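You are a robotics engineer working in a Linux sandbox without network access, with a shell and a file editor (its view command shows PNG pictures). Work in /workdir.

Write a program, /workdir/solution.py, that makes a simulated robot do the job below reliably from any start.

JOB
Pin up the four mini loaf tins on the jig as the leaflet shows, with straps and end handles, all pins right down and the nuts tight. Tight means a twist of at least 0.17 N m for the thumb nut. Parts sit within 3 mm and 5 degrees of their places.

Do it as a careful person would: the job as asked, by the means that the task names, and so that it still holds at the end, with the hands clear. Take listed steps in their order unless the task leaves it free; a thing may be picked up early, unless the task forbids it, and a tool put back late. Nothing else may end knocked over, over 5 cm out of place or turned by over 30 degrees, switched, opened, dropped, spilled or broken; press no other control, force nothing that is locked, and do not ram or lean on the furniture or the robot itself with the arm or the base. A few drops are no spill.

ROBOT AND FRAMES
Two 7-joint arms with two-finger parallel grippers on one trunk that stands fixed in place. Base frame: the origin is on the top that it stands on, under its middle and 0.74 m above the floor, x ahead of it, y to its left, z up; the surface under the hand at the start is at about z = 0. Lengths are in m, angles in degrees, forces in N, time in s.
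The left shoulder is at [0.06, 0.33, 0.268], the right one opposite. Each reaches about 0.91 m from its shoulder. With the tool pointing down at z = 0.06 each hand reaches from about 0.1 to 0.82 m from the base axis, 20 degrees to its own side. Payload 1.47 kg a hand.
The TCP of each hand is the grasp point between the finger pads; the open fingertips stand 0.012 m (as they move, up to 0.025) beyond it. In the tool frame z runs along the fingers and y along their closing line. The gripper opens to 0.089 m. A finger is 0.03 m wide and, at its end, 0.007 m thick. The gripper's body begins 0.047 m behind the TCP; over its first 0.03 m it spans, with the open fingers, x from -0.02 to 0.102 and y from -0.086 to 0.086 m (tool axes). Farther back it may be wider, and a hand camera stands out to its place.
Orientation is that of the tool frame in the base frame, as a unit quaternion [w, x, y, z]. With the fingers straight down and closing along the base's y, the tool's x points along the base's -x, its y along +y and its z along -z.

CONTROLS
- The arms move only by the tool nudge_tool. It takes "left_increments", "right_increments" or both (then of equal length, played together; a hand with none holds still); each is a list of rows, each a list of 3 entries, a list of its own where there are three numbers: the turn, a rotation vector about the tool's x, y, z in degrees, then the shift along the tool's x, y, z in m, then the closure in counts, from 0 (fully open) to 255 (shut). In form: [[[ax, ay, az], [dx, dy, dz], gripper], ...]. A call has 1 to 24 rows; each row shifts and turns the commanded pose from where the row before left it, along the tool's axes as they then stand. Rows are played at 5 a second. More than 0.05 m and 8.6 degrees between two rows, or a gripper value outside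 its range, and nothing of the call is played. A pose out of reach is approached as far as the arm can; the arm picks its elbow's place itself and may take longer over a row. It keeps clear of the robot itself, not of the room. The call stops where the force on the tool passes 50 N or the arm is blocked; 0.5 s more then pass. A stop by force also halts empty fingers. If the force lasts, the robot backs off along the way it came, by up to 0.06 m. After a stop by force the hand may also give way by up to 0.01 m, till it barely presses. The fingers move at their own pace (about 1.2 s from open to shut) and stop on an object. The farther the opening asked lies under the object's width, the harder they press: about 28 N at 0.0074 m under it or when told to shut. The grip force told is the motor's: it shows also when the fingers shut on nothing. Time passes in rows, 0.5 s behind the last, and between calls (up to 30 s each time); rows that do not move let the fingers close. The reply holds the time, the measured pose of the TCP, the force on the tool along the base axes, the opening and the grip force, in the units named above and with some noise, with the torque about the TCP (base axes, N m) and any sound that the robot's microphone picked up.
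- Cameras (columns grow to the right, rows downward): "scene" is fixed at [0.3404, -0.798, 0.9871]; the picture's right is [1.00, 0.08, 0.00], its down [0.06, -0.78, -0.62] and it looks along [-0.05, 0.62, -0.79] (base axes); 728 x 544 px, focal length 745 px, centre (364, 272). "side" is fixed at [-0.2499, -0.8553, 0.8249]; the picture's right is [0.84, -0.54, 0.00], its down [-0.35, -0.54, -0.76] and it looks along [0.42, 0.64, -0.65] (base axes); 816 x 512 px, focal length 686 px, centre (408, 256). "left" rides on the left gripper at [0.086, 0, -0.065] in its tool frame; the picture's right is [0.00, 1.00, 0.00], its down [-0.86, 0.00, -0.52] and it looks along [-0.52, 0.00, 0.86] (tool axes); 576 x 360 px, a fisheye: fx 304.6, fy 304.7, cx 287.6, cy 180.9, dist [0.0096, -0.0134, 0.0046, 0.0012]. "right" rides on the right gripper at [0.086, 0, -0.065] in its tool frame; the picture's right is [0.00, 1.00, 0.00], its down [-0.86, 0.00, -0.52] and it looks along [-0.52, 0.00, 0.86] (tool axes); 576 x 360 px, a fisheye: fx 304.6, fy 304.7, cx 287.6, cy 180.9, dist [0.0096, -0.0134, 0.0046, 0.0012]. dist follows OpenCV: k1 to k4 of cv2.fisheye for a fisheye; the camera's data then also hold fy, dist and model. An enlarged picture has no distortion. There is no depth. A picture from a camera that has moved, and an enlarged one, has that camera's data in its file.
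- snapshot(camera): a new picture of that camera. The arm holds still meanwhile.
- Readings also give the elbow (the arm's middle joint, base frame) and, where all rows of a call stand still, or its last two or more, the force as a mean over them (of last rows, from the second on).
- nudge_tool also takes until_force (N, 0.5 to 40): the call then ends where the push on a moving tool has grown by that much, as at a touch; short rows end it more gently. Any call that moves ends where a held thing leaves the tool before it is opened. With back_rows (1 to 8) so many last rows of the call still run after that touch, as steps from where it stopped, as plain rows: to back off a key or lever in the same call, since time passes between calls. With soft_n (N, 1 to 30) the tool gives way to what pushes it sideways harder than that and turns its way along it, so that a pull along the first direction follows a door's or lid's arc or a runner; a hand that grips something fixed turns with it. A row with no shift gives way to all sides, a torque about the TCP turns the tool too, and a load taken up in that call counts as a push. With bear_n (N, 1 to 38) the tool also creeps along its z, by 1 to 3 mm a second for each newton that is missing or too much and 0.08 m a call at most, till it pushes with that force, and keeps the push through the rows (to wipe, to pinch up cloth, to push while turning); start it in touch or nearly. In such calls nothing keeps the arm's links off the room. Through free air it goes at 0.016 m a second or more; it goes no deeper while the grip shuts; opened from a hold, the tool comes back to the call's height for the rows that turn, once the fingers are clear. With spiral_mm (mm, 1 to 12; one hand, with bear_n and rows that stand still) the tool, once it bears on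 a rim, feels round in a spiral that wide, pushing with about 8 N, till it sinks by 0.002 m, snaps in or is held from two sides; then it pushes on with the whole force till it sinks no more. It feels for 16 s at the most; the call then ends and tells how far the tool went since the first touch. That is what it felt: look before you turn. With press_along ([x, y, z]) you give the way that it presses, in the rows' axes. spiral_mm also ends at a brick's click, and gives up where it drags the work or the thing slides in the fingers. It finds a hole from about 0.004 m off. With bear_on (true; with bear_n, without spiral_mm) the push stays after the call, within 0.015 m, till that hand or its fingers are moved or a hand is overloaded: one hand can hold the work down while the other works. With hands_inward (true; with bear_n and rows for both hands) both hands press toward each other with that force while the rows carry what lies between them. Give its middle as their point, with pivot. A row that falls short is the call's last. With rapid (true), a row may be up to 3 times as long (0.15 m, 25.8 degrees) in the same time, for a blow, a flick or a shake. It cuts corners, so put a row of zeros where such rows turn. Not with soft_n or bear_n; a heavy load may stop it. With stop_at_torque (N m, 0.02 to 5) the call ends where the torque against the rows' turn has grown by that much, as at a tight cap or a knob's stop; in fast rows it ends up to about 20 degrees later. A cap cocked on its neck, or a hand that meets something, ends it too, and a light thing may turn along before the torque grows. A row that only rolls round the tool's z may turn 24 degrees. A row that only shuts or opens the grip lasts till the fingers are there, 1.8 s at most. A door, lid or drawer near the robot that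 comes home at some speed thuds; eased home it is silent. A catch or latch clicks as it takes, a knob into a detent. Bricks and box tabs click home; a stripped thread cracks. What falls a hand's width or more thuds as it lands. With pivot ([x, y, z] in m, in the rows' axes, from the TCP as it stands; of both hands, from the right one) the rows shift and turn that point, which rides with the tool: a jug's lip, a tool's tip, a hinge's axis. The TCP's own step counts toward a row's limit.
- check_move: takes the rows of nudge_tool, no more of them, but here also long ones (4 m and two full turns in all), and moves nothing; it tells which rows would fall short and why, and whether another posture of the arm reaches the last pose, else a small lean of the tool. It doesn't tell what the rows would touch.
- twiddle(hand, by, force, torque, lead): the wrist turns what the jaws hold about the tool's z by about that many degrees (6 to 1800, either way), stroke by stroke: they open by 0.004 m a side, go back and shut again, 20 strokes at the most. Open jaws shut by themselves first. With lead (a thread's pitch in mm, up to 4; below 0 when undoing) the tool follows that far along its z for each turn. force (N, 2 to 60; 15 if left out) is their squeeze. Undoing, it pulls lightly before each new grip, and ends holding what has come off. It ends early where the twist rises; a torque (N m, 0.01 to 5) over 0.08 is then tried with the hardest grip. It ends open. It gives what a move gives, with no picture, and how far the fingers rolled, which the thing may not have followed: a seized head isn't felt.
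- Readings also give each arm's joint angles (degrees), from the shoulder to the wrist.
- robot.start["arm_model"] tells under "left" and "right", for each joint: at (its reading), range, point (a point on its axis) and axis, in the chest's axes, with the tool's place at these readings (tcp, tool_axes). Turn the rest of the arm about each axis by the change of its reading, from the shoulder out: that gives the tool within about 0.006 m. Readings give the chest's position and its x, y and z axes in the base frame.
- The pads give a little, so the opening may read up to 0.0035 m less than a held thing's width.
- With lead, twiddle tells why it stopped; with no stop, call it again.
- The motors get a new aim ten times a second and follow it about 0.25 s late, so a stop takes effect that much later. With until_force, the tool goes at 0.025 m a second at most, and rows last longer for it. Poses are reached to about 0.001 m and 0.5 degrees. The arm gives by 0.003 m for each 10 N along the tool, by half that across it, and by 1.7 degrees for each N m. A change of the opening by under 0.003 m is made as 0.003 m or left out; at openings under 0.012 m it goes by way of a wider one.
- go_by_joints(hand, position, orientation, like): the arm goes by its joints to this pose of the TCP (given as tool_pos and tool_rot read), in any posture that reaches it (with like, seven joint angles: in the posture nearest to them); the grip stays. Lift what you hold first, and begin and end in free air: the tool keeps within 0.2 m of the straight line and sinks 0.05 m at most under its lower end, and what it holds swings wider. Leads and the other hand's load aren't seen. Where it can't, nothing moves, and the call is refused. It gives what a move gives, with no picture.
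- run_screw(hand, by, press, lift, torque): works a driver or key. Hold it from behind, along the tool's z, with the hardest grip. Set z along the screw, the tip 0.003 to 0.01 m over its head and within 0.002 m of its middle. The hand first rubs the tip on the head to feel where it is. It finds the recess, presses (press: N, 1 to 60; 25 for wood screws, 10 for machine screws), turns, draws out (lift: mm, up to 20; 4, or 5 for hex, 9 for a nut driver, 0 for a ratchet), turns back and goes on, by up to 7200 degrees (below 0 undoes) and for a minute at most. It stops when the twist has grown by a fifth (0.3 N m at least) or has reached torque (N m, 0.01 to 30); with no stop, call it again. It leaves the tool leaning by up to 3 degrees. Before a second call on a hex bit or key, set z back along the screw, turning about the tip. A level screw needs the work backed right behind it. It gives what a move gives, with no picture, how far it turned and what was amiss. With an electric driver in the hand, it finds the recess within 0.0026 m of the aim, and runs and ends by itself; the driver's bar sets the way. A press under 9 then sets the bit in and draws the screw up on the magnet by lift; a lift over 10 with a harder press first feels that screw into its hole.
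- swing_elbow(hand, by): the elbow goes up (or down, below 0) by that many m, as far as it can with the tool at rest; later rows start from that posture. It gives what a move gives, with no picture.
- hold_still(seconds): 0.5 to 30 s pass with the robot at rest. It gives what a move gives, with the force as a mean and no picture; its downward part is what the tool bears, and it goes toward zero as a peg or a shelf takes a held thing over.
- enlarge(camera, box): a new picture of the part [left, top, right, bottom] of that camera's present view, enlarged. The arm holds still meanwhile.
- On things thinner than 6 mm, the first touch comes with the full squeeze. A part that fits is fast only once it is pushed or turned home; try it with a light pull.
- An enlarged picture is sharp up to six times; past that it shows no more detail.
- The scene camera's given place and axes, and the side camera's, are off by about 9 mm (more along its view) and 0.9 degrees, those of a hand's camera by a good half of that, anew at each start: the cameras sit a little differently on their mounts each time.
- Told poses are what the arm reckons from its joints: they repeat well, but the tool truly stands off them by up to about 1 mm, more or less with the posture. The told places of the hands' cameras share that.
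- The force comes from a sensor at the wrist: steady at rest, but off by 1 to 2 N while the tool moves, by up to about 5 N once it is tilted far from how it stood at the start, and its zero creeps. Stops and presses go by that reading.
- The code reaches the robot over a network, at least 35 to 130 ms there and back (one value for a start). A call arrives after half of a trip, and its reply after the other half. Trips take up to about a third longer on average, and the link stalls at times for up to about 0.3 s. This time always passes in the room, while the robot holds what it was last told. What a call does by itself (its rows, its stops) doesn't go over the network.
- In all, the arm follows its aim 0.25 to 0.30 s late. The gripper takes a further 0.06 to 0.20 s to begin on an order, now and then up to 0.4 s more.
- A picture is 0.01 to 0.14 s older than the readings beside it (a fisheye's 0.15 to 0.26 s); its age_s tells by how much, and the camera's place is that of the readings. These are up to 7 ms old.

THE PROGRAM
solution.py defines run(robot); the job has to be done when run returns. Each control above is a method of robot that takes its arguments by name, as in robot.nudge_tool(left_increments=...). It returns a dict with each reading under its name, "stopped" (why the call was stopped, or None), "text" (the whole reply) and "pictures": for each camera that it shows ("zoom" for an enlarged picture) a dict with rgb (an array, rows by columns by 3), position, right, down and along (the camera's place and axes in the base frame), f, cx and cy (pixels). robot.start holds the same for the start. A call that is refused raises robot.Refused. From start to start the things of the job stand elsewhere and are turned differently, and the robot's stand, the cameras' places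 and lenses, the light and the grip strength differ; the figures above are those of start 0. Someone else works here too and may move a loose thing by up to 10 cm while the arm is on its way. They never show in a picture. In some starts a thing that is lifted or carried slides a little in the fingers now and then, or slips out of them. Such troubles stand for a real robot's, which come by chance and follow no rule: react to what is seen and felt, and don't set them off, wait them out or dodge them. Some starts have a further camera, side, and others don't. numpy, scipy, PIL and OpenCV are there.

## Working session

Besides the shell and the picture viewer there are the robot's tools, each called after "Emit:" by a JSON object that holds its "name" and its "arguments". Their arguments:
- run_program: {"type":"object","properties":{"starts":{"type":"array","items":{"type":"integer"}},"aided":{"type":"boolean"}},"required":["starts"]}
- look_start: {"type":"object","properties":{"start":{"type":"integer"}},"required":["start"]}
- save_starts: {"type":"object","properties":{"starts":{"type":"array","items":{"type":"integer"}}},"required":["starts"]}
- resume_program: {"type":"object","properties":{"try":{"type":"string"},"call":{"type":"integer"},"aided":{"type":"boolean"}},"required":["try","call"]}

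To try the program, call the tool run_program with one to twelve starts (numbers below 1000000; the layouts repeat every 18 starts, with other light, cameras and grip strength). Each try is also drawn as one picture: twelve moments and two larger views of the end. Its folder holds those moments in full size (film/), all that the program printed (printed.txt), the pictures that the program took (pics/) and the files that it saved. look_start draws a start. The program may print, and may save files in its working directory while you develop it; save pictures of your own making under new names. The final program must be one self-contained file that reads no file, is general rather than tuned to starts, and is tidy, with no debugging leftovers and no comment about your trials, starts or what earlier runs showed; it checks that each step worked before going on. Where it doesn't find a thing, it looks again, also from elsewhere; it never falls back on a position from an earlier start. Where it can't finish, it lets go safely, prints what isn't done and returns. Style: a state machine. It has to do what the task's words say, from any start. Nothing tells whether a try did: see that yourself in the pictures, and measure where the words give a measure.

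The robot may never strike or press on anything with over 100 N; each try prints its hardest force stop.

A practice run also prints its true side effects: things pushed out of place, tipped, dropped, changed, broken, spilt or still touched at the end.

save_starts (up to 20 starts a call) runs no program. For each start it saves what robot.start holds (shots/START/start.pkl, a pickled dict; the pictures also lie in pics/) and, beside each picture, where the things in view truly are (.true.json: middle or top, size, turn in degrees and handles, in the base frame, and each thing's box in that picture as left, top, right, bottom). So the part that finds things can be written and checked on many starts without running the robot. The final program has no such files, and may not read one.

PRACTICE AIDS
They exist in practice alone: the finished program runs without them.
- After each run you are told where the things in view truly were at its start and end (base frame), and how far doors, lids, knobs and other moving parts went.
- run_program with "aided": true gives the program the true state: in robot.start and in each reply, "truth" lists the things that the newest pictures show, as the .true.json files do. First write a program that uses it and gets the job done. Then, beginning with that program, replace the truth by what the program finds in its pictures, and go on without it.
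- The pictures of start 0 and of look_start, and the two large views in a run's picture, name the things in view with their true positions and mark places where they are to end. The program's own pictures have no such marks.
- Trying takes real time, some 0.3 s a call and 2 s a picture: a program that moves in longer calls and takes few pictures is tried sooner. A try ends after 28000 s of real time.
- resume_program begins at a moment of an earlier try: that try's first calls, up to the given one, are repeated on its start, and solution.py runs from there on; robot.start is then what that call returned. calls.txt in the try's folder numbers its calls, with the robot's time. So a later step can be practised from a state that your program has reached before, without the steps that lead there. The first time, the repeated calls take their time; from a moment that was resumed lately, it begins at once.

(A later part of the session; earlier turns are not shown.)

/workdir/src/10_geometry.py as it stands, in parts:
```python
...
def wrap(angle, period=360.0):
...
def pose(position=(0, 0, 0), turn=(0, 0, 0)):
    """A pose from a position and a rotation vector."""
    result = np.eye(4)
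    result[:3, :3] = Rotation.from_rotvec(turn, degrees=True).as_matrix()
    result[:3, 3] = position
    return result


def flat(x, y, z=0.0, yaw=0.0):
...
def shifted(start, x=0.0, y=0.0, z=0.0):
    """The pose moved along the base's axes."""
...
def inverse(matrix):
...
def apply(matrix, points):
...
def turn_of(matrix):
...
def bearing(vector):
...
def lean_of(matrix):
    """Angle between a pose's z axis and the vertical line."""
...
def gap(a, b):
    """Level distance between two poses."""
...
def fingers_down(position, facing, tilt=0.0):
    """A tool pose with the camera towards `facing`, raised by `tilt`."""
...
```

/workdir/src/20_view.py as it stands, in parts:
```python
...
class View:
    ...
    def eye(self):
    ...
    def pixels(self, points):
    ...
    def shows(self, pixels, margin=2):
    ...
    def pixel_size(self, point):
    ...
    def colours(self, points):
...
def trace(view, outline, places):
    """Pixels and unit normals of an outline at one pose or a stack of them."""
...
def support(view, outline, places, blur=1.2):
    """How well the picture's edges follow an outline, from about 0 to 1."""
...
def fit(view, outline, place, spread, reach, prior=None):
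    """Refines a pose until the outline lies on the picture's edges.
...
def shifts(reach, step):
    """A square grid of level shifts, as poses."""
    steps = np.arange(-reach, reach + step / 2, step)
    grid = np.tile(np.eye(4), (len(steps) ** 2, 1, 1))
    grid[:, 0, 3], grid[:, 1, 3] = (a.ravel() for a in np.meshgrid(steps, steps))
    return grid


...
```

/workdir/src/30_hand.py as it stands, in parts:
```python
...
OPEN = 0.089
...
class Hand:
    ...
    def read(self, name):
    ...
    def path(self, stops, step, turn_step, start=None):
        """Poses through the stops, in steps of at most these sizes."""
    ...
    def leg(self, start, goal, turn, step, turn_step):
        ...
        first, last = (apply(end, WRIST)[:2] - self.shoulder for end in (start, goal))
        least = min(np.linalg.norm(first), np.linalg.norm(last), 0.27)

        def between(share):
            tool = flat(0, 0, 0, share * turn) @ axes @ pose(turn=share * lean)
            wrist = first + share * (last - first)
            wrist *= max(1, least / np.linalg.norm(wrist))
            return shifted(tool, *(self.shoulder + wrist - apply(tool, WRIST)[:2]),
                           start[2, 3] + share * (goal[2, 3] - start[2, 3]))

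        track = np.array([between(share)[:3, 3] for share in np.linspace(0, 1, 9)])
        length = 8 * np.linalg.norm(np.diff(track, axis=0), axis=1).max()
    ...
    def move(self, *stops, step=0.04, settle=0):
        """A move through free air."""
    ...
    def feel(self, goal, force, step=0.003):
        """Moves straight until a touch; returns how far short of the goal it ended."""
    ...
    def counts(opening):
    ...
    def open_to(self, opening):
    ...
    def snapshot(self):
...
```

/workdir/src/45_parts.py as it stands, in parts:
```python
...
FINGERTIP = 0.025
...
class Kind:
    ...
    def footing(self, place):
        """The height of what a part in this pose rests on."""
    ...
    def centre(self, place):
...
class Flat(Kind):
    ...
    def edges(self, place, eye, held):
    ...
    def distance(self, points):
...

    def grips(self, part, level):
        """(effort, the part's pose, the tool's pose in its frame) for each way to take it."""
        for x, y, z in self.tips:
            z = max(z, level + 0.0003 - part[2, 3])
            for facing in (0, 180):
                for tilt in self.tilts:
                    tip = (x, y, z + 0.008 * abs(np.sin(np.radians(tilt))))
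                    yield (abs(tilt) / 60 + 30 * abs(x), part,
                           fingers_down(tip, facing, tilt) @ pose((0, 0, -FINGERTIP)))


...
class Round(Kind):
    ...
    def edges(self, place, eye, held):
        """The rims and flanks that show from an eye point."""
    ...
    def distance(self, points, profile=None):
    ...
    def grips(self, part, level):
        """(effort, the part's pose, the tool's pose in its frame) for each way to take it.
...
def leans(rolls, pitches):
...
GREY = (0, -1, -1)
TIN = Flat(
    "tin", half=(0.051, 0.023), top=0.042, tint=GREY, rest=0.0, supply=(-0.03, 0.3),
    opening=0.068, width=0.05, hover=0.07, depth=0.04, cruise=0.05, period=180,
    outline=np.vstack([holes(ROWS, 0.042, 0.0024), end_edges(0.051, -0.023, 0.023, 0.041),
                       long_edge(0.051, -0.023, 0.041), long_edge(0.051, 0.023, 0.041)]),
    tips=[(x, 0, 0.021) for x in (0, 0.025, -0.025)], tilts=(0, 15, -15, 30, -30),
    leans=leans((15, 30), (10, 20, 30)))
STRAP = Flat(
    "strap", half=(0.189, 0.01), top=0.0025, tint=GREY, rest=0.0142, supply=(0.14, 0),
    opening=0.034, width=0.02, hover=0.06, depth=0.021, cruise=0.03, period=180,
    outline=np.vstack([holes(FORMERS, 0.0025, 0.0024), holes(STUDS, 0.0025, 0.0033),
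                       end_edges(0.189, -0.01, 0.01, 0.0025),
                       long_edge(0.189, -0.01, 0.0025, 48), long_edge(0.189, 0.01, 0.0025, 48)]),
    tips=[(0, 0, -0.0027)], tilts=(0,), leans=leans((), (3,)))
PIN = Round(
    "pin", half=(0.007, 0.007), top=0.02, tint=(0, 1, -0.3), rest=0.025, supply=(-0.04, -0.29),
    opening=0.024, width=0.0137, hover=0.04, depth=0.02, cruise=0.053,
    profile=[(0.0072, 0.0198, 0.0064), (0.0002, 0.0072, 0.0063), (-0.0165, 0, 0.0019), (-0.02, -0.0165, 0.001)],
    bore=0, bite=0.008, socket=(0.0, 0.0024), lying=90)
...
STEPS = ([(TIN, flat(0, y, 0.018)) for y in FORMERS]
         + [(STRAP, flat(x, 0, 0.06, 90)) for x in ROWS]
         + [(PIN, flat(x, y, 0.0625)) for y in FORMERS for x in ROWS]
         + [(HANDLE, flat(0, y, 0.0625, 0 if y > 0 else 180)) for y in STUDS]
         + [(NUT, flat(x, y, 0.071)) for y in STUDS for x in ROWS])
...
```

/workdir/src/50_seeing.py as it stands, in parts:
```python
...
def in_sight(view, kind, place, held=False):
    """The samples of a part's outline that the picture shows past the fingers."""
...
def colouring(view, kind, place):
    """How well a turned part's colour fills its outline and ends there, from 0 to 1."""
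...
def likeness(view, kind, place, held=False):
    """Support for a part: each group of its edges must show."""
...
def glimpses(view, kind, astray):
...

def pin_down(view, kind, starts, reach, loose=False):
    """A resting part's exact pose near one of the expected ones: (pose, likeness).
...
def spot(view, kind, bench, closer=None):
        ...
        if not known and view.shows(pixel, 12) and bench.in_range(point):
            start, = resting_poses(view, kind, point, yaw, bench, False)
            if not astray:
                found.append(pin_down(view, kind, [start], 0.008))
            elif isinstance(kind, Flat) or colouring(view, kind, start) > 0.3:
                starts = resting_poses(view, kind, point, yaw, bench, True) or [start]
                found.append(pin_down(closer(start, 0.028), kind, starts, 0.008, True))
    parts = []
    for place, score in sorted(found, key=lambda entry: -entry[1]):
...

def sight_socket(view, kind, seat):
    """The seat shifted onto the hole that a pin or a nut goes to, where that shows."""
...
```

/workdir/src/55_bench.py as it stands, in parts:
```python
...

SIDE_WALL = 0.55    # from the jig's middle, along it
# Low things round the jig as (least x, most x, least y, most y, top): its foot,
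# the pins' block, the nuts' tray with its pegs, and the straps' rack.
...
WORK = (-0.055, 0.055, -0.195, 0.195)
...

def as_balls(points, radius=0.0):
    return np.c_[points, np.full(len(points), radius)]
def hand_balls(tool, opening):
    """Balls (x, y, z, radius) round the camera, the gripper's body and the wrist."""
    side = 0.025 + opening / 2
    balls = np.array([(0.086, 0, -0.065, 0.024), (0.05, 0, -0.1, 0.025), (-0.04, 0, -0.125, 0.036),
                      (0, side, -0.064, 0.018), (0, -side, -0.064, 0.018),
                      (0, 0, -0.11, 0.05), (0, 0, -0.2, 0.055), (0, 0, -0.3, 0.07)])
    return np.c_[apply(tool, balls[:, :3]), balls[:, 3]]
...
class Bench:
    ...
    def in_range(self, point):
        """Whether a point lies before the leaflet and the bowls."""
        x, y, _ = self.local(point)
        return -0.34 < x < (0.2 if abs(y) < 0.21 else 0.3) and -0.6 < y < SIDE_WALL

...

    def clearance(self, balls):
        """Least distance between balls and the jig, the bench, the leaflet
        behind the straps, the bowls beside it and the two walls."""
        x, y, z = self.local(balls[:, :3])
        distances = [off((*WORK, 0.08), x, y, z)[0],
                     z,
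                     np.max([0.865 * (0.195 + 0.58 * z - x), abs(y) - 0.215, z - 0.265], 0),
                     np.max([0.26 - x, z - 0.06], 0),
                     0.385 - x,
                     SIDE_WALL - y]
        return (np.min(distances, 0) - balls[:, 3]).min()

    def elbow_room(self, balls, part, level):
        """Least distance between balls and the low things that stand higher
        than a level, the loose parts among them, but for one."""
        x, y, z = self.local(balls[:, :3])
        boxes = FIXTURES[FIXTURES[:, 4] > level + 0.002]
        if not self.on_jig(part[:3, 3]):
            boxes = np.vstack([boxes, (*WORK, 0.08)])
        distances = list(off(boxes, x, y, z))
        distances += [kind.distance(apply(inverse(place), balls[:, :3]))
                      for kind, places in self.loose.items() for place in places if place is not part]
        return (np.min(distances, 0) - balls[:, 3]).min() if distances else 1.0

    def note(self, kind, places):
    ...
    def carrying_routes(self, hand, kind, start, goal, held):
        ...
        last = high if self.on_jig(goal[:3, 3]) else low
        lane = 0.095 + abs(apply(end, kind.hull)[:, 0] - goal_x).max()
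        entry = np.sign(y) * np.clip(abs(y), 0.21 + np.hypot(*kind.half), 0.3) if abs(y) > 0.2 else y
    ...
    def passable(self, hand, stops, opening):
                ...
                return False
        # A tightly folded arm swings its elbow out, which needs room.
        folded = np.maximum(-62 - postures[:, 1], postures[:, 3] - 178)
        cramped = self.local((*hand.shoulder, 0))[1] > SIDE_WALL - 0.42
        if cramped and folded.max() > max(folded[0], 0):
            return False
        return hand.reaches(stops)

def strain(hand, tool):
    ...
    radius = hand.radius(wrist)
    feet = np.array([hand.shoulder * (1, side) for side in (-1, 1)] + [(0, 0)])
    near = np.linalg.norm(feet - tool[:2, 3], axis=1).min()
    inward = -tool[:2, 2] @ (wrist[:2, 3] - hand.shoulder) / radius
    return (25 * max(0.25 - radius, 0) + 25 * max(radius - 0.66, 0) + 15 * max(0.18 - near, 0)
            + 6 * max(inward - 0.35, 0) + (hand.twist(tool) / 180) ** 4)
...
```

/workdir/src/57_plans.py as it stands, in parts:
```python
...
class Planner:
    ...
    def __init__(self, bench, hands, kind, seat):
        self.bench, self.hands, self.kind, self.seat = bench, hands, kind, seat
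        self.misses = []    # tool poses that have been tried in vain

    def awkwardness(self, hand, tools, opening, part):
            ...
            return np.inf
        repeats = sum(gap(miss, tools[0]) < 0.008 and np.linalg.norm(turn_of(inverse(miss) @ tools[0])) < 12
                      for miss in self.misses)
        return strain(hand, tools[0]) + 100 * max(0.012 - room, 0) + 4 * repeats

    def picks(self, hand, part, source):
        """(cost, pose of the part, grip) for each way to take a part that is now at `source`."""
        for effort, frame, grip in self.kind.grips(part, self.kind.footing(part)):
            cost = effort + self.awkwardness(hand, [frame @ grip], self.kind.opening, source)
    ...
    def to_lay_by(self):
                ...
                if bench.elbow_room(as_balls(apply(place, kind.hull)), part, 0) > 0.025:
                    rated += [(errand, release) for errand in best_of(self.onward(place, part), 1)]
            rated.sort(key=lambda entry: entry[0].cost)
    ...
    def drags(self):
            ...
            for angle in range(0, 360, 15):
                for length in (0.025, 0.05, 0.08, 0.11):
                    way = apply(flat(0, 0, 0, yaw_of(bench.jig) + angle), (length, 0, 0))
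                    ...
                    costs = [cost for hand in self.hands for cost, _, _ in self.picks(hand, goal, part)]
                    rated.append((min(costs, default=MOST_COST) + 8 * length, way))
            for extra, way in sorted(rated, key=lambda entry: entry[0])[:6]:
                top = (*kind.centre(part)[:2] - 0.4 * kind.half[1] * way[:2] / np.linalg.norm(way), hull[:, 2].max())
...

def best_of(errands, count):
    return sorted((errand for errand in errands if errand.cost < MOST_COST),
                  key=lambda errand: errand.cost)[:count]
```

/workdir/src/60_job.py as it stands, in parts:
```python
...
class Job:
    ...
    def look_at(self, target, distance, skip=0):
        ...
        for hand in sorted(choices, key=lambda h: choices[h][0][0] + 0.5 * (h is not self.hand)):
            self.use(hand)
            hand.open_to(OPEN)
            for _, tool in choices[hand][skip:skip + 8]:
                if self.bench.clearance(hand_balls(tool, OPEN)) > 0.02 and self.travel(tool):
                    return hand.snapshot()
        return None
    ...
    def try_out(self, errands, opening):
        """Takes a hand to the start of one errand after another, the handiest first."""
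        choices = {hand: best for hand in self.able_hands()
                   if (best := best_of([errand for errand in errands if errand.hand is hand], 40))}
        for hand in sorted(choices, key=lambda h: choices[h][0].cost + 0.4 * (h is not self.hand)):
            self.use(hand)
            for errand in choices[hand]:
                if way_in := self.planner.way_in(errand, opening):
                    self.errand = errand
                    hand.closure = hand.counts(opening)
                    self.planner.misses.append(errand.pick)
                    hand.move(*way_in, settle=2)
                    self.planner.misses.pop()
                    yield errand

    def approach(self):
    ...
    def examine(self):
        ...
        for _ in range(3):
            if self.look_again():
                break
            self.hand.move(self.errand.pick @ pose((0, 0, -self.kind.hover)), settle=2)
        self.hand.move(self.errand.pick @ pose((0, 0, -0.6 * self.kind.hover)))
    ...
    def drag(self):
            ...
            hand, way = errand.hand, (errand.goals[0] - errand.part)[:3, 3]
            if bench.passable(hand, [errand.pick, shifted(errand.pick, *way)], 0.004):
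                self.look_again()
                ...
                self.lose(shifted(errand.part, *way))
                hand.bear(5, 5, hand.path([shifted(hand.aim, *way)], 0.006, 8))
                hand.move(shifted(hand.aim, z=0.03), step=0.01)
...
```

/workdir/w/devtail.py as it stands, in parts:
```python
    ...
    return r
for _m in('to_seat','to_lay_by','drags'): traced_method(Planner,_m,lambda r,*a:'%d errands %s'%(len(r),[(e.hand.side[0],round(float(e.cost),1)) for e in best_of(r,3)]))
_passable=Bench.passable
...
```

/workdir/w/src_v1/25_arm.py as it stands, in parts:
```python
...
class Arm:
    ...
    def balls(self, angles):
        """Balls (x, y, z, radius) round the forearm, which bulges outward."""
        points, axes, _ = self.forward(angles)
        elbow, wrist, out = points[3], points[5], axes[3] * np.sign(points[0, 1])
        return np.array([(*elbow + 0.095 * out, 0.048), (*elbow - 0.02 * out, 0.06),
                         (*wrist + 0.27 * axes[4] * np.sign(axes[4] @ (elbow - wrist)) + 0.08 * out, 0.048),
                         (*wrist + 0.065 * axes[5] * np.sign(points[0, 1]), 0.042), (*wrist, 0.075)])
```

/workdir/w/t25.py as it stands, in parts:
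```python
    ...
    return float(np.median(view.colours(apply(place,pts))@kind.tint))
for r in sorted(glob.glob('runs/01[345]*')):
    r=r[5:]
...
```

```bash
cd /workdir && cp -r src w/src_v2 && python3 - <<'E'
def edit(f,*pairs):
    s=open('src/'+f).read()
    for a,b in pairs:
        assert s.count(a)==1,(f,a,s.count(a))
        s=s.replace(a,b)
    open('src/'+f,'w').write(s)

edit('10_geometry.py',
('''    """A pose from a position and a rotation vector."""
    result = np.eye(4)
    result[:3, :3] = Rotation.from_rotvec(turn, degrees=True).as_matrix()
    result[:3, 3] = position
    return result''','''    """A pose from a position and a rotation vector, or a stack of them."""
    result = np.tile(np.eye(4), (*np.shape(position)[:-1], 1, 1))
    result[..., :3, :3] = Rotation.from_rotvec(turn, degrees=True).as_matrix()
    result[..., :3, 3] = position
    return result'''))

edit('20_view.py',
('''    steps = np.arange(-reach, reach + step / 2, step)
    grid = np.tile(np.eye(4), (len(steps) ** 2, 1, 1))
    grid[:, 0, 3], grid[:, 1, 3] = (a.ravel() for a in np.meshgrid(steps, steps))
    return grid''','''    steps = np.arange(-reach, reach + step / 2, step)
    return pose(list(product(steps, steps, [0])))'''))

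edit('30_hand.py',
('''        least = min(np.linalg.norm(first), np.linalg.norm(last), 0.27)

        def between(share):
            tool = flat(0, 0, 0, share * turn) @ axes @ pose(turn=share * lean)
            wrist = first + share * (last - first)
            wrist *= max(1, least / np.linalg.norm(wrist))
''','''        least = min(np.linalg.norm(first), np.linalg.norm(last), 0.27)
        swing = wrap(bearing(last) - bearing(first))

        def between(share):
            tool = flat(0, 0, 0, share * turn) @ axes @ pose(turn=share * lean)
            wrist = first + share * (last - first)
            radius = max(np.linalg.norm(wrist), least)
            heading = np.radians(bearing(wrist) if abs(swing) < 100 else bearing(first) + share * swing)
            wrist = radius * np.array([np.cos(heading), np.sin(heading)])
'''))

edit('25_arm.py',
('''        """Balls (x, y, z, radius) round the forearm, which bulges outward."""
        points, axes, _ = self.forward(angles)
        elbow, wrist, out = points[3], points[5], axes[3] * np.sign(points[0, 1])
        return np.array([(*elbow + 0.095 * out, 0.048), (*elbow - 0.02 * out, 0.06),
                         (*wrist + 0.27 * axes[4] * np.sign(axes[4] @ (elbow - wrist)) + 0.08 * out, 0.048),
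''','''        """Balls (x, y, z, radius) round the forearm, which bulges outward.
        A tightly folded arm may swing its elbow aside, which needs more room."""
        points, axes, _ = self.forward(angles)
        elbow, wrist, out = points[3], points[5], axes[3] * np.sign(points[0, 1])
        backward = -angles[1] * np.sign(np.cos(np.radians(angles[2])))
        swing = np.clip(max(0.005 * (angles[3] - 162), 0.02 * (backward - 58)), 0, 0.15)
        return np.array([(*elbow + 0.095 * out, 0.048 + swing), (*elbow - 0.02 * out, 0.06 + swing),
                         (*wrist + 0.27 * axes[4] * np.sign(axes[4] @ (elbow - wrist)) + 0.08 * out, 0.048),
'''))

edit('45_parts.py',
('''    def grips(self, part, level):
        """(effort, the part's pose, the tool's pose in its frame) for each way to take it."""
        for x, y, z in self.tips:
            z = max(z, level + 0.0003 - part[2, 3])
            for facing in (0, 180):
                for tilt in self.tilts:
                    tip = (x, y, z + 0.008 * abs(np.sin(np.radians(tilt))))
                    yield (abs(tilt) / 60 + 30 * abs(x), part,
                           fingers_down(tip, facing, tilt) @ pose((0, 0, -FINGERTIP)))
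''','''    def grips(self, part):
        """(effort, the part's pose, the tool's pose in its frame) for each way to take it."""
        for tip, facing, tilt in product(self.tips, (0, 180), self.tilts):
            yield (abs(tilt) / 40 + (tip != self.tips[0]), part,
                   fingers_down(tip, facing, tilt) @ pose((0.009 * np.sign(tilt), 0, -FINGERTIP)))
'''),
('''    def grips(self, part, level):
        """(effort, the part's pose, the tool's pose in its frame) for each way to take it.
''','''    def grips(self, part):
        """(effort, the part's pose, the tool's pose in its frame) for each way to take it.
'''),
('opening=0.068, width=0.05,','opening=0.063, width=0.05,'),
('tips=[(x, 0, 0.021) for x in (0, 0.025, -0.025)]','tips=[(x, 0, 0.021) for x in (0, 0.022, -0.022)]'),
('opening=0.034, width=0.02,','opening=0.028, width=0.02,'),
('tips=[(0, 0, -0.0027)], tilts=(0,), leans=leans((), (3,)))','tips=[(x, y, -0.0027) for x in (0, 0.078, -0.078) for y in (0, 0.002, -0.002)],\n    tilts=(0,), leans=leans((), (3,)))'),
)

edit('55_bench.py',
('SIDE_WALL = 0.55    # from','SIDE_WALL = 0.546   # from'),
('''    side = 0.025 + opening / 2
    balls = np.array([(0.086, 0, -0.065, 0.024), (0.05, 0, -0.1, 0.025), (-0.04, 0, -0.125, 0.036),
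                      (0, side, -0.064, 0.018), (0, -side, -0.064, 0.018),
''','''    side = 0.027 + opening / 2
    balls = np.array([(0.086, 0, -0.065, 0.024), (0.05, 0, -0.1, 0.025), (-0.04, 0, -0.125, 0.036),
                      *((x, y, -0.066, 0.016) for x in (-0.009, 0.009) for y in (-side, side)),
'''),
('''    def clearance(self, balls):
        """Least distance between balls and the jig, the bench, the leaflet
        behind the straps, the bowls beside it and the two walls."""
        x, y, z = self.local(balls[:, :3])
        distances = [off((*WORK, 0.08), x, y, z)[0],
                     z,
                     np.max([0.865 * (0.195 + 0.58 * z - x), abs(y) - 0.215, z - 0.265], 0),
                     np.max([0.26 - x, z - 0.06], 0),
                     0.385 - x,
                     SIDE_WALL - y]
        return (np.min(distances, 0) - balls[:, 3]).min()

    def elbow_room(self, balls, part, level):
        """Least distance between balls and the low things that stand higher
        than a level, the loose parts among them, but for one."""
        x, y, z = self.local(balls[:, :3])
        boxes = FIXTURES[FIXTURES[:, 4] > level + 0.002]
        if not self.on_jig(part[:3, 3]):
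            boxes = np.vstack([boxes, (*WORK, 0.08)])
        distances = list(off(boxes, x, y, z))
        distances += [kind.distance(apply(inverse(place), balls[:, :3]))
                      for kind, places in self.loose.items() for place in places if place is not part]
        return (np.min(distances, 0) - balls[:, 3]).min() if distances else 1.0
''','''    def clearance(self, balls):
        """Least distance between balls and the jig, the bench and what stands round it."""
        x, y, z = self.local(balls[:, :3])
        return (np.min([off((*WORK, 0.08), x, y, z)[0], z, *surroundings(x, y, z)], 0) - balls[:, 3]).min()

    def elbow_room(self, balls, part, level):
        """Least distance between balls and all that stands higher than a level:
        the robot's feet too, and the loose parts but for one."""
        x, y, z = self.local(balls[:, :3])
        boxes = FIXTURES[FIXTURES[:, 4] > level + 0.002]
        if not self.on_jig(part[:3, 3]):
            boxes = np.vstack([boxes, (*WORK, 0.08)])
        distances = [*off(boxes, x, y, z), *surroundings(x, y, z),
                     np.maximum(from_feet(balls), z - 0.3)]
        distances += [kind.distance(apply(inverse(place), balls[:, :3]))
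                      for kind, places in self.loose.items() for place in places if place is not part]
        return (np.min(distances, 0) - balls[:, 3]).min()
'''),
('''def as_balls(''','''def surroundings(x, y, z):
    """Distances from points to the leaflet behind the straps, the bowls beside it and the two walls."""
    return [np.max([0.865 * (0.191 + 0.58 * z - x), abs(y) - 0.215, z - 0.265], 0),
            np.max([0.26 - x, z - 0.06], 0), 0.385 - x, SIDE_WALL - y]


def from_feet(points):
    """Level distances from points in the base frame to the columns of the robot."""
    return np.linalg.norm(np.atleast_2d(points)[:, None, :2] - FEET, axis=-1).min(1) - 0.05


def as_balls('''),
('''# Low things round''','''FEET = np.array([(0.06, 0.33), (0, 0), (0.06, -0.33)])      # in the base frame
# Low things round'''),
('''        """Whether a point lies before the leaflet and the bowls."""
        x, y, _ = self.local(point)
        return -0.34 < x < (0.2 if abs(y) < 0.21 else 0.3) and -0.6 < y < SIDE_WALL''',
'''        """Whether a point lies before the leaflet and the bowls, and not on the robot."""
        x, y, _ = self.local(point)
        return (-0.34 < x < (0.2 if abs(y) < 0.21 else 0.3) and -0.6 < y < SIDE_WALL
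                and from_feet(point).item() > 0.018)'''),
('''        lane = 0.095 + abs(apply(end, kind.hull)[:, 0] - goal_x).max()''',
'''        lane = max(0.095 + abs(apply(end, kind.hull)[:, 0] - goal_x).max(), 0.117)'''),
('''        # A tightly folded arm swings its elbow out, which needs room.
        folded = np.maximum(-62 - postures[:, 1], postures[:, 3] - 178)
        cramped = self.local((*hand.shoulder, 0))[1] > SIDE_WALL - 0.42
        if cramped and folded.max() > max(folded[0], 0):
            return False
''',''),
('''    feet = np.array([hand.shoulder * (1, side) for side in (-1, 1)] + [(0, 0)])
    near = np.linalg.norm(feet - tool[:2, 3], axis=1).min()
''','''    near = from_feet(apply(tool, [(0, 0, 0), (0.07, 0, -0.065), (0, 0, -0.15)])).min()
'''),
('15 * max(0.18 - near, 0)','15 * max(0.12 - near, 0)'),
)

edit('57_plans.py',
('''        repeats = sum(gap(miss, tools[0]) < 0.008 and np.linalg.norm(turn_of(inverse(miss) @ tools[0])) < 12
                      for miss in self.misses)
        return strain(hand, tools[0]) + 100 * max(0.012 - room, 0) + 4 * repeats
''','''        return strain(hand, tools[0]) + 100 * max(0.012 - room, 0) + 4 * self.repeats(hand, tools[0])

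    def repeats(self, hand, tool):
        """How often a hand has tried much the same pose in vain."""
        return sum(other is hand and gap(miss, tool) < 0.012 and np.trace(miss[:3, :3].T @ tool[:3, :3]) > 2.96
                   for other, miss in self.misses)
'''),
("self.misses = []    # tool poses that have been tried in vain","self.misses = []    # hands and tool poses that have been tried in vain"),
("self.kind.grips(part, self.kind.footing(part))","self.kind.grips(part)"),
("for length in (0.025, 0.05, 0.08, 0.11):","for length in (0.005, 0.012, 0.025, 0.05, 0.08, 0.11):"),
("""                    rated.append((min(costs, default=MOST_COST) + 8 * length, way))
""","""                    rated += [(min(costs) + 8 * length, way)] if costs else []
"""),
)

edit('60_job.py',
('''            self.use(hand)
            hand.open_to(OPEN)
            for _, tool in choices[hand][skip:skip + 8]:
                if self.bench.clearance(hand_balls(tool, OPEN)) > 0.02 and self.travel(tool):
                    return hand.snapshot()''','''            self.use(hand)
            for _, tool in choices[hand][skip:skip + 8]:
                if self.bench.clearance(hand_balls(tool, OPEN)) > 0.02 and self.travel(tool):
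                    hand.open_to(OPEN)
                    return hand.snapshot()'''),
('''        choices = {hand: best for hand in self.able_hands()
                   if (best := best_of([errand for errand in errands if errand.hand is hand], 40))}
        for hand in sorted(choices, key=lambda h: choices[h][0].cost + 0.4 * (h is not self.hand)):
            self.use(hand)
            for errand in choices[hand]:
                if way_in := self.planner.way_in(errand, opening):
                    self.errand = errand
                    hand.closure = hand.counts(opening)
                    self.planner.misses.append(errand.pick)
                    hand.move(*way_in, settle=2)
                    self.planner.misses.pop()
                    yield errand
''','''        planner = self.planner
        choices = {hand: best for hand in self.able_hands()
                   if (best := best_of([errand for errand in errands if errand.hand is hand]))}
        for hand in sorted(choices, key=lambda h: choices[h][0].cost + 0.4 * (h is not self.hand)):
            self.use(hand)
            known = [planner.repeats(hand, errand.pick) for errand in choices[hand]]
            untried = (errand for errand, count in zip(choices[hand], known)
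                       if planner.repeats(hand, errand.pick) == count)
            for errand in islice(untried, 24):
                planner.misses.append((hand, errand.pick))
                if way_in := planner.way_in(errand, opening):
                    self.errand = errand
                    hand.closure = hand.counts(opening)
                    hand.move(*way_in, settle=2)
                    yield errand
'''),
('''        self.planner.misses.append(errand.pick)
        if hand.feel(errand.pick, 5, 0.005) > (0.004 if self.spills[kind] else 0.002):''',
'''        if hand.feel(errand.pick, 5, 0.003 if self.spills[kind] else 0.005) > 0.0045:'''),
('''                self.look_again()
                self.planner.misses.append(errand.pick)
''','''                self.look_again()
'''),
('''hand.path([shifted(hand.aim, *way)], 0.006, 8))''','''hand.path([shifted(hand.aim, *way * overshoot)], 0.006, 8))'''),
('''            if bench.passable(hand, [errand.pick, shifted(errand.pick, *way)], 0.004):''',
'''            overshoot = 1 + 0.005 / np.linalg.norm(way)     # the part lags behind the fingers
            if bench.passable(hand, [errand.pick, shifted(errand.pick, *way * overshoot)], 0.004):'''),
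)
edit('57_plans.py',
('''def best_of(errands, count):
    return sorted((errand for errand in errands if errand.cost < MOST_COST),
                  key=lambda errand: errand.cost)[:count]''','''def best_of(errands):
    return sorted((errand for errand in errands if errand.cost < MOST_COST), key=lambda errand: errand.cost)'''),
('best_of(self.onward(place, part), 1)]','best_of(self.onward(place, part))[:1]]'))

edit('50_seeing.py',
('''            start, = resting_poses(view, kind, point, yaw, bench, False)
            if not astray:
                found.append(pin_down(view, kind, [start], 0.008))
            elif isinstance(kind, Flat) or colouring(view, kind, start) > 0.3:
                starts = resting_poses(view, kind, point, yaw, bench, True) or [start]
                found.append(pin_down(closer(start, 0.028), kind, starts, 0.008, True))
''','''            plain = resting_poses(view, kind, point, yaw, bench, False)
            if not astray:
                found.append(pin_down(view, kind, plain, 0.008))
            elif isinstance(kind, Flat) or colouring(view, kind, plain[0]) > 0.3:
                starts = resting_poses(view, kind, point, yaw, bench, True) or plain
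                found.append(pin_down(closer(plain[0], 0.028), kind, starts, 0.008, True))
'''))
E
sed -i 's/best_of(r,3)/best_of(r)[:3]/' w/devtail.py; sed -i "s/runs\/01\[345\]\*/runs\/01[45]*/" w/t25.py; timeout 550 python3 w/t25.py
```

```text
014_start10 {'tin': (-0.01, 0.03), 'str': (0.09, 0.1), 'end': (0.11, 0.17), 'table': -0.3, 'former': [-0.52, -0.62]}
014_start11 {'tin': (-0.06, -0.03), 'str': (-0.06, 0.0), 'end': (-0.04, 0.08), 'table': -0.35, 'former': [-0.72, -0.77]}
014_start18 {'tin': (-0.01, 0.01), 'str': (0.05, 0.05), 'end': (-0.05, 0.13), 'table': -0.34, 'former': [-0.62, -0.66]}
014_start2 {'tin': (-0.09, -0.07), 'str': (-0.01, -0.01), 'end': (-0.04, 0.04), 'table': -0.41, 'former': [-0.69, -0.72]}
014_start35 {'tin': (-0.07, -0.04), 'str': (0.02, 0.08), 'table': -0.34, 'former': [-0.59, -0.68]}
014_start6 {}
014_start7 {'tin': (-0.01, 0.03), 'str': (0.09, 0.1), 'end': (-0.04, 0.11), 'table': -0.32, 'former': [-0.55, -0.62]}
014_start8 {'tin': (0.11, 0.26), 'str': (0.3, 0.36), 'end': (0.27, 0.41), 'table': -0.1, 'former': [-0.33, -0.4]}
015_start11 {'tin': (-0.06, -0.03), 'str': (0.05, 0.07), 'table': -0.35, 'former': [-0.73, -0.76]}
015_start12 {'tin': (-0.06, -0.05), 'str': (-0.05, 0.08), 'end': (-0.05, 0.08), 'table': -0.37, 'former': [-0.65, -0.72]}
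015_start13 {'tin': (-0.16, -0.09), 'str': (-0.03, 0.04), 'end': (0.01, 0.09), 'table': -0.43, 'former': [-0.64, -0.74]}
015_start15 {'tin': (-0.13, -0.12), 'str': (-0.05, 0.03), 'end': (0.01, 0.06), 'table': -0.45, 'former': [-0.63, -0.73]}
015_start2 {'tin': (-0.09, -0.07), 'str': (-0.01, -0.0), 'end': (-0.04, 0.04), 'table': -0.41, 'former': [-0.69, -0.73]}
015_start6 {'tin': (-0.11, -0.03), 'str': (0.01, 0.06), 'end': (-0.0, -0.0), 'table': -0.35, 'former': [-0.63, -0.68]}
015_start7 {'tin': (-0.0, 0.03), 'str': (0.09, 0.1), 'end': (0.09, 0.11), 'table': -0.32, 'former': [-0.54, -0.62]}
```

```bash
cd /workdir && cat > w/ed.py <<'E'
def edit(f,*pairs):
    s=open('/workdir/src/'+f).read()
    for a,b in pairs:
        assert s.count(a)==1,(f,a,s.count(a))
        s=s.replace(a,b)
    open('/workdir/src/'+f,'w').write(s)
def between(f,a,b,new):
    s=open('/workdir/src/'+f).read(); i=s.index(a); j=s.index(b,i) if b else len(s)
    open('/workdir/src/'+f,'w').write(s[:i]+new+s[j:])
E
python3 - <<'E'
import sys; sys.path.insert(0,'w')
from ed import *
between('50_seeing.py','def pin_down','def sight_socket','''def sift(view, kind, outline, starts, spread, seed):
    """A pose near the starts whose outline follows the picture's edges.  The best
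    of many random tries are varied again and again, by less and less."""
    random, middle = np.random.default_rng(seed), pose(kind.middle)
    groups = [outline[outline[:, 6] == weight] for weight in np.unique(outline[:, 6])]
    best = np.array(starts) @ middle
    for scale in (1, 0.7, 0.5, 0.35, 0.25, 0.15):
        steps = random.normal(size=(2500, 6)) * spread * scale
        tries = best[random.integers(len(best), size=len(steps))] @ pose(steps[:, :3], steps[:, 3:])
        blur = 1.2 * np.clip(round(0.0015 * scale / view.pixel_size(best[0, :3, 3])), 1, 8)
        scores = sum(support(view, group[::1 + len(group) // 36], tries @ inverse(middle), blur) for group in groups)
        sight = view.eye - tries[:, :3, 3]
        edge_on = (sight * tries[:, :3, 2]).sum(1) < 0.2 * np.linalg.norm(sight, axis=1)
        best = tries[np.argsort(edge_on * isinstance(kind, Flat) - scores)[:80]]
    return best[0] @ inverse(middle)


def refine(view, kind, start, spread, reach=0.0012, held=False):
    """A part's exact pose close to a given one: (pose, likeness)."""
    outline = in_sight(view, kind, start, held)
    if len(outline) < 20:
        return start, 0.0
    found = fit(view, outline, start, spread, reach)
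    return found, likeness(view, kind, found, held)


def pin_down(view, kind, starts, reach, loose=False):
    """A resting part's exact pose near one of the expected ones: (pose, likeness).
    Where two poses fit alike, the plainer one wins."""
    size = view.pixel_size(starts[0][:3, 3])
    step = max(1.3 * size, reach / (5 if len(starts) > 2 else 9))
    blur = 1.2 * np.clip(round(step / size), 1, 4)
    arcs = np.arange(-int(reach / step), int(reach / step) + 1) * step if isinstance(kind, Flat) else [0]
    leads = []
    for start in starts:
        outline = in_sight(view, kind, start)
        if len(outline) >= 20:
            tries = np.vstack([shifts(reach, step) @ start @ flat(0, 0, 0, np.degrees(arc / kind.half[0]))
                               for arc in arcs])
            scores = support(view, outline[::1 + len(outline) // 70], tries, blur)
            leads.append((scores.max(), tries[scores.argmax()]))
    leads = [lead for _, lead in sorted(leads, key=lambda entry: -entry[0])[:8]]
    if loose and isinstance(kind, Flat):
        spread = (0.005, 0.005, 0.005, 5, *[0.25 / kind.half[0]] * 2)
        leads += [sift(view, kind, kind.outline, starts, spread, seed) for seed in range(3)]
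    best = starts[0], 0.0
    for lead in leads:
        oddness = 0.03 * loose * (lead[2, 2] < 0.999) + 0.04 * (loose and isinstance(kind, Flat)) * (lead[2, 2] < 1)
        for freedom in range(1 + loose):
            lead, score = refine(view, kind, lead, kind.spread(lead, freedom), max(1.2 * step, 0.0007))
            if kind.footing(lead) > -0.006:
                best = max(best, (lead, score - oddness - 0.07 * freedom), key=lambda entry: entry[1])
    return best


def looks_like_metal(view, kind, place):
    """Whether a flat part's face in a wide picture is no browner than the bench."""
    face = [(u * kind.half[0], v * kind.half[1], kind.top) for u in np.linspace(-0.8, 0.8, 9) for v in (-0.5, 0.5)]
    return np.median(view.colours(apply(place, face)) @ GREY) > np.median(view.channels[::8, ::8] @ GREY) - 0.1


def spot(view, kind, bench, closer=None):
    """The loose parts of a kind that a picture shows.  Parts that are astray are
    made out in enlarged pictures, which `closer` takes."""
    astray = closer is not None
    seated = [(bench.jig @ seat, 1.0) for other, seat in bench.filled if other is kind]
    found = list(seated)

    def distinct(least):
        parts = []
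        for place, score in sorted(found, key=lambda entry: -entry[1]):
            if score > least and not any(kind.overlap(other, place) for other in parts):
                parts.append(place)
        return parts

    for point, yaw in glimpses(view, kind, astray):
        pixel, sure = view.pixels(point), distinct(0.8)
        if len(sure) == sum(other is kind for other, _ in STEPS):
            break
        known = any(np.linalg.norm(view.pixels(kind.centre(place)) - pixel) * view.pixel_size(point) < kind.half[1]
                    for place in sure)
        if not known and view.shows(pixel, 12) and bench.in_range(point):
            plain = resting_poses(view, kind, point, yaw, bench, False)
            place, score = (plain[0], 0) if astray and isinstance(kind, Round) else pin_down(view, kind, plain, 0.008)
            if astray and (isinstance(kind, Flat) or colouring(view, kind, plain[0]) > 0.3):
                starts = resting_poses(view, kind, point, yaw, bench, True) or plain
                place, score = pin_down(closer(plain[0], 0.028), kind, starts, 0.008, True)
            if isinstance(kind, Round) or looks_like_metal(view, kind, place):
                found.append((place, score))
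    return distinct(0.64)[len(seated):]


def in_grip(view, kind, expected):
    """A held part's pose, which may have slid between the pads: (pose, likeness)."""
    swivel = 0.1 / kind.half[0] * isinstance(kind, Flat)
    spread = (0.002, 0.0007, 0.002, 1, 2, swivel)
    near, outline = refine(view, kind, expected, spread, held=True), in_sight(view, kind, expected, True)
    if near[1] > 0.85 or len(outline) < 20:
        return near
    sunk = [shifted(expected, z=-depth) for depth in np.arange(0, 0.0121, 0.001)]
    leads = [sunk[support(view, outline, np.array(sunk), 2.4).argmax()]]
    leads += [sift(view, kind, outline, sunk, (0.005, 0.0007, 0.002, 1, 6, swivel), seed) for seed in range(3)]
    fits = [near] + [refine(view, kind, lead, spread, held=True) for lead in leads]
    return max(zip(fits, (0, 0.03, 0.1, 0.1, 0.1)), key=lambda entry: entry[0][1] - entry[1])[0]


''')
edit('50_seeing.py',
('''            place, score = (plain[0], 0) if astray and isinstance(kind, Round) else pin_down(view, kind, plain, 0.008)
            if astray and (isinstance(kind, Flat) or colouring(view, kind, plain[0]) > 0.3):
                starts = resting_poses(view, kind, point, yaw, bench, True) or plain
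                place, score = pin_down(closer(plain[0], 0.028), kind, starts, 0.008, True)
''','''            place, score = plain[0], 0.0
            if not astray:
                place, score = pin_down(view, kind, plain, 0.008)
            elif looks_like_metal(view, kind, place) if isinstance(kind, Flat) else colouring(view, kind, place) > 0.3:
                starts = resting_poses(view, kind, point, yaw, bench, True) or plain
                place, score = pin_down(closer(place, 0.028), kind, starts, 0.008, True)
'''),
("oddness = 0.03 * loose * (lead[2, 2] < 0.999) + 0.04 * (loose and isinstance(kind, Flat)) * (lead[2, 2] < 1)",
 "oddness = loose * (lead[2, 2] < 0.99999) * (0.05 if isinstance(kind, Flat) else 0.03)"))
E
cat > w/t26.py <<'E'
import sys,time; sys.path.insert(0,'w')
from lib import *
def test(V,kind,k,grip=None):
    v=V[k][0]
    if grip is None:
        part=flat(0,0,kind.rest)
        c=[v.tool@inverse(g) for _,_,g in list(kind.grips(part))[:1 if isinstance(kind,Round) else 40]]
        e=max(c,key=lambda e:likeness(v,kind,e,True)+refine(v,kind,e,(0.002,0.0007,0.002,1,2,1),held=True)[1])
    f0,s0=in_grip(v,kind,e); out=[]
    for slide,turn in (((0,0,.003),0),((0,0,.006),0),((0,0,.01),0),((.004,0,.004),0),((-.004,0,.004),0),((.007,0,0),4),((0,0,.004),-8)):
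        t=time.time(); f,s=in_grip(v,kind,f0@pose(slide,(0,turn,0))); d=inverse(f0)@f
        tip=apply(d,(0,0,kind.hull[:,2].min()))-(0,0,kind.hull[:,2].min())
        out.append('%.2f(%.1f %.1f %.0f)'%(s,tip[0]*1000,tip[2]*1000,turn_of(d)[1]))
    print(kind.name,k,'%.2f'%s0,' '.join(out),'%.1fs'%(time.time()-t))
V=run_views('015_start2')
for k in (254,296): test(V,PIN,k)
import re
T=[int(m) for m in re.findall(r'#(\d+) in_grip',open('runs/015_start2/out.txt').read())]; print(T[:10])
test(V,TIN,T[0]); test(V,STRAP,[k for k in T if k<254][-1])
V=run_views('015_start12'); B=Bench(); B.jig=V[245][1]; B.filled=STEPS[:3]
for k in (245,310,404):
    v=V[k][0]; t=time.time()
    f,s=pin_down(v,TIN,resting_poses(v,TIN,apply(B.jig,(-0.07,0.106,0.05)),-188,B,True),0.01,True); print(k,s,B.local(TIN.centre(f)),TIN.footing(f),lean_of(f),time.time()-t)
E
python3 w/t26.py
```

```text
pin 254 0.80 0.80(0.1 -0.2 0) 0.80(0.1 -0.2 0) 0.80(0.1 -0.2 0) 0.82(0.1 -1.0 2) 0.83(-1.4 1.5 -1) 0.74(-0.4 -2.0 5) 0.81(-0.1 -0.9 2) 0.4s
pin 296 0.78 0.79(0.1 -0.2 0) 0.79(0.1 -0.2 0) 0.78(0.0 -0.2 0) 0.82(0.2 -1.0 2) 0.82(-1.4 1.7 -1) 0.75(-0.8 -1.8 6) 0.81(1.0 2.6 -7) 0.4s
[102, 120, 176, 195, 216, 233, 254, 259, 264, 296]
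tin 102 0.95 0.95(0.4 0.2 -0) 0.95(0.4 0.2 -0) 0.95(0.4 0.2 -0) 0.94(-0.5 -0.3 0) 0.95(0.2 0.1 -0) 0.95(-0.0 -0.0 0) 0.95(0.0 0.0 -0) 0.5s
strap 233 0.54 0.54(0.2 0.4 -0) 0.54(0.2 0.4 -0) 0.54(0.2 0.4 -0) 0.42(2.8 3.9 -1) 0.44(8.6 -6.1 6) 0.38(6.9 -3.1 4) 0.52(-0.5 -1.6 1) 0.6s
245 0.6606518851933518 [-0.0677  0.1155  0.0679] 0.0057655610178475696 31.98179236796308 1.9666500091552734
310 0.6843928341283891 [-0.0748  0.117   0.0596] -0.0022479100851995615 30.810376303957668 1.7912609577178955
404 0.6701260231443533 [-0.0698  0.116   0.0657] 0.0038289069225283558 31.754470904728525 1.525890827178955
```

```bash
cd /workdir && grep -E "in_grip" runs/015_start2/out.txt | sed -n 5,6p;  grep -hE "in_grip" runs/013_start5/out.txt | sed -n 5,7p; cat > w/t18.py <<'E'
import sys,time; sys.path.insert(0,'w')
from lib import *
V=run_views('015_start2'); ims=[]
for k in (216,233):
    v=V[k][0]
    c=[v.tool@inverse(g)@pose((0,0,-.003)) for _,_,g in list(STRAP.grips(np.eye(4)))[:2]]
    for e in c:
        f,s=in_grip(v,STRAP,e); d=inverse(e)@f; o=in_sight(v,STRAP,f,True)
        print(k,s,d[:3,3]*1000,turn_of(d),[(w,(o[:,6]==w).sum(),round(support(v,o[o[:,6]==w],f),2)) for w in np.unique(o[:,6])])
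    ims+=[v.lens['rgb'],draw(v,[(o,f,'',(0,255,0))])]
sheet('w/a.png',ims,2)
E
python3 w/t18.py
```

```text
      #216 in_grip 0.84 d [ 0.4 -0.5 -0.6] [ 0.   0.1 -0.2] 
      #233 in_grip 0.81 d [ 0.2 -0.6 -0.5] [ 0.1  0.1 -0.1] 
      #105 in_grip 0.91 d [-1.1  0.3  1. ] [-0.3  0.4 -0.1] err [ 1.3 -0.1  1.4] tilt 0
      #121 in_grip 0.71 d [-1.3  0.2  0.5] [-0.2  0.1 -0. ] err [ 0.5 -0.3  0.8] tilt 0
      #141 in_grip 0.80 d [-0.8  0.2  0.3] [-0.   0.2 -0.2] err [-0.5 -0.2  0. ] tilt 0
216 0.8427348226153111 [-0.3612 -0.0342 -0.4816] [0.0361 0.0329 0.0092] [(np.float64(0.05), np.int64(47), np.float64(0.92)), (np.float64(1.0), np.int64(72), np.float64(0.77))]
216 0.842861298762402 [ 0.3613  0.0347 -0.4818] [-0.0363 -0.033   0.0089] [(np.float64(0.05), np.int64(47), np.float64(0.92)), (np.float64(1.0), np.int64(72), np.float64(0.77))]
233 0.8141744065150635 [ 0.1236  0.0009 -0.1038] [ 0.0003 -0.0416  0.0098] [(np.float64(0.05), np.int64(47), np.float64(0.89)), (np.float64(1.0), np.int64(72), np.float64(0.74))]
233 0.8141740407326779 [-0.1233 -0.0009 -0.1042] [-0.0002  0.0416  0.0097] [(np.float64(0.05), np.int64(47), np.float64(0.89)), (np.float64(1.0), np.int64(72), np.float64(0.74))]
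```

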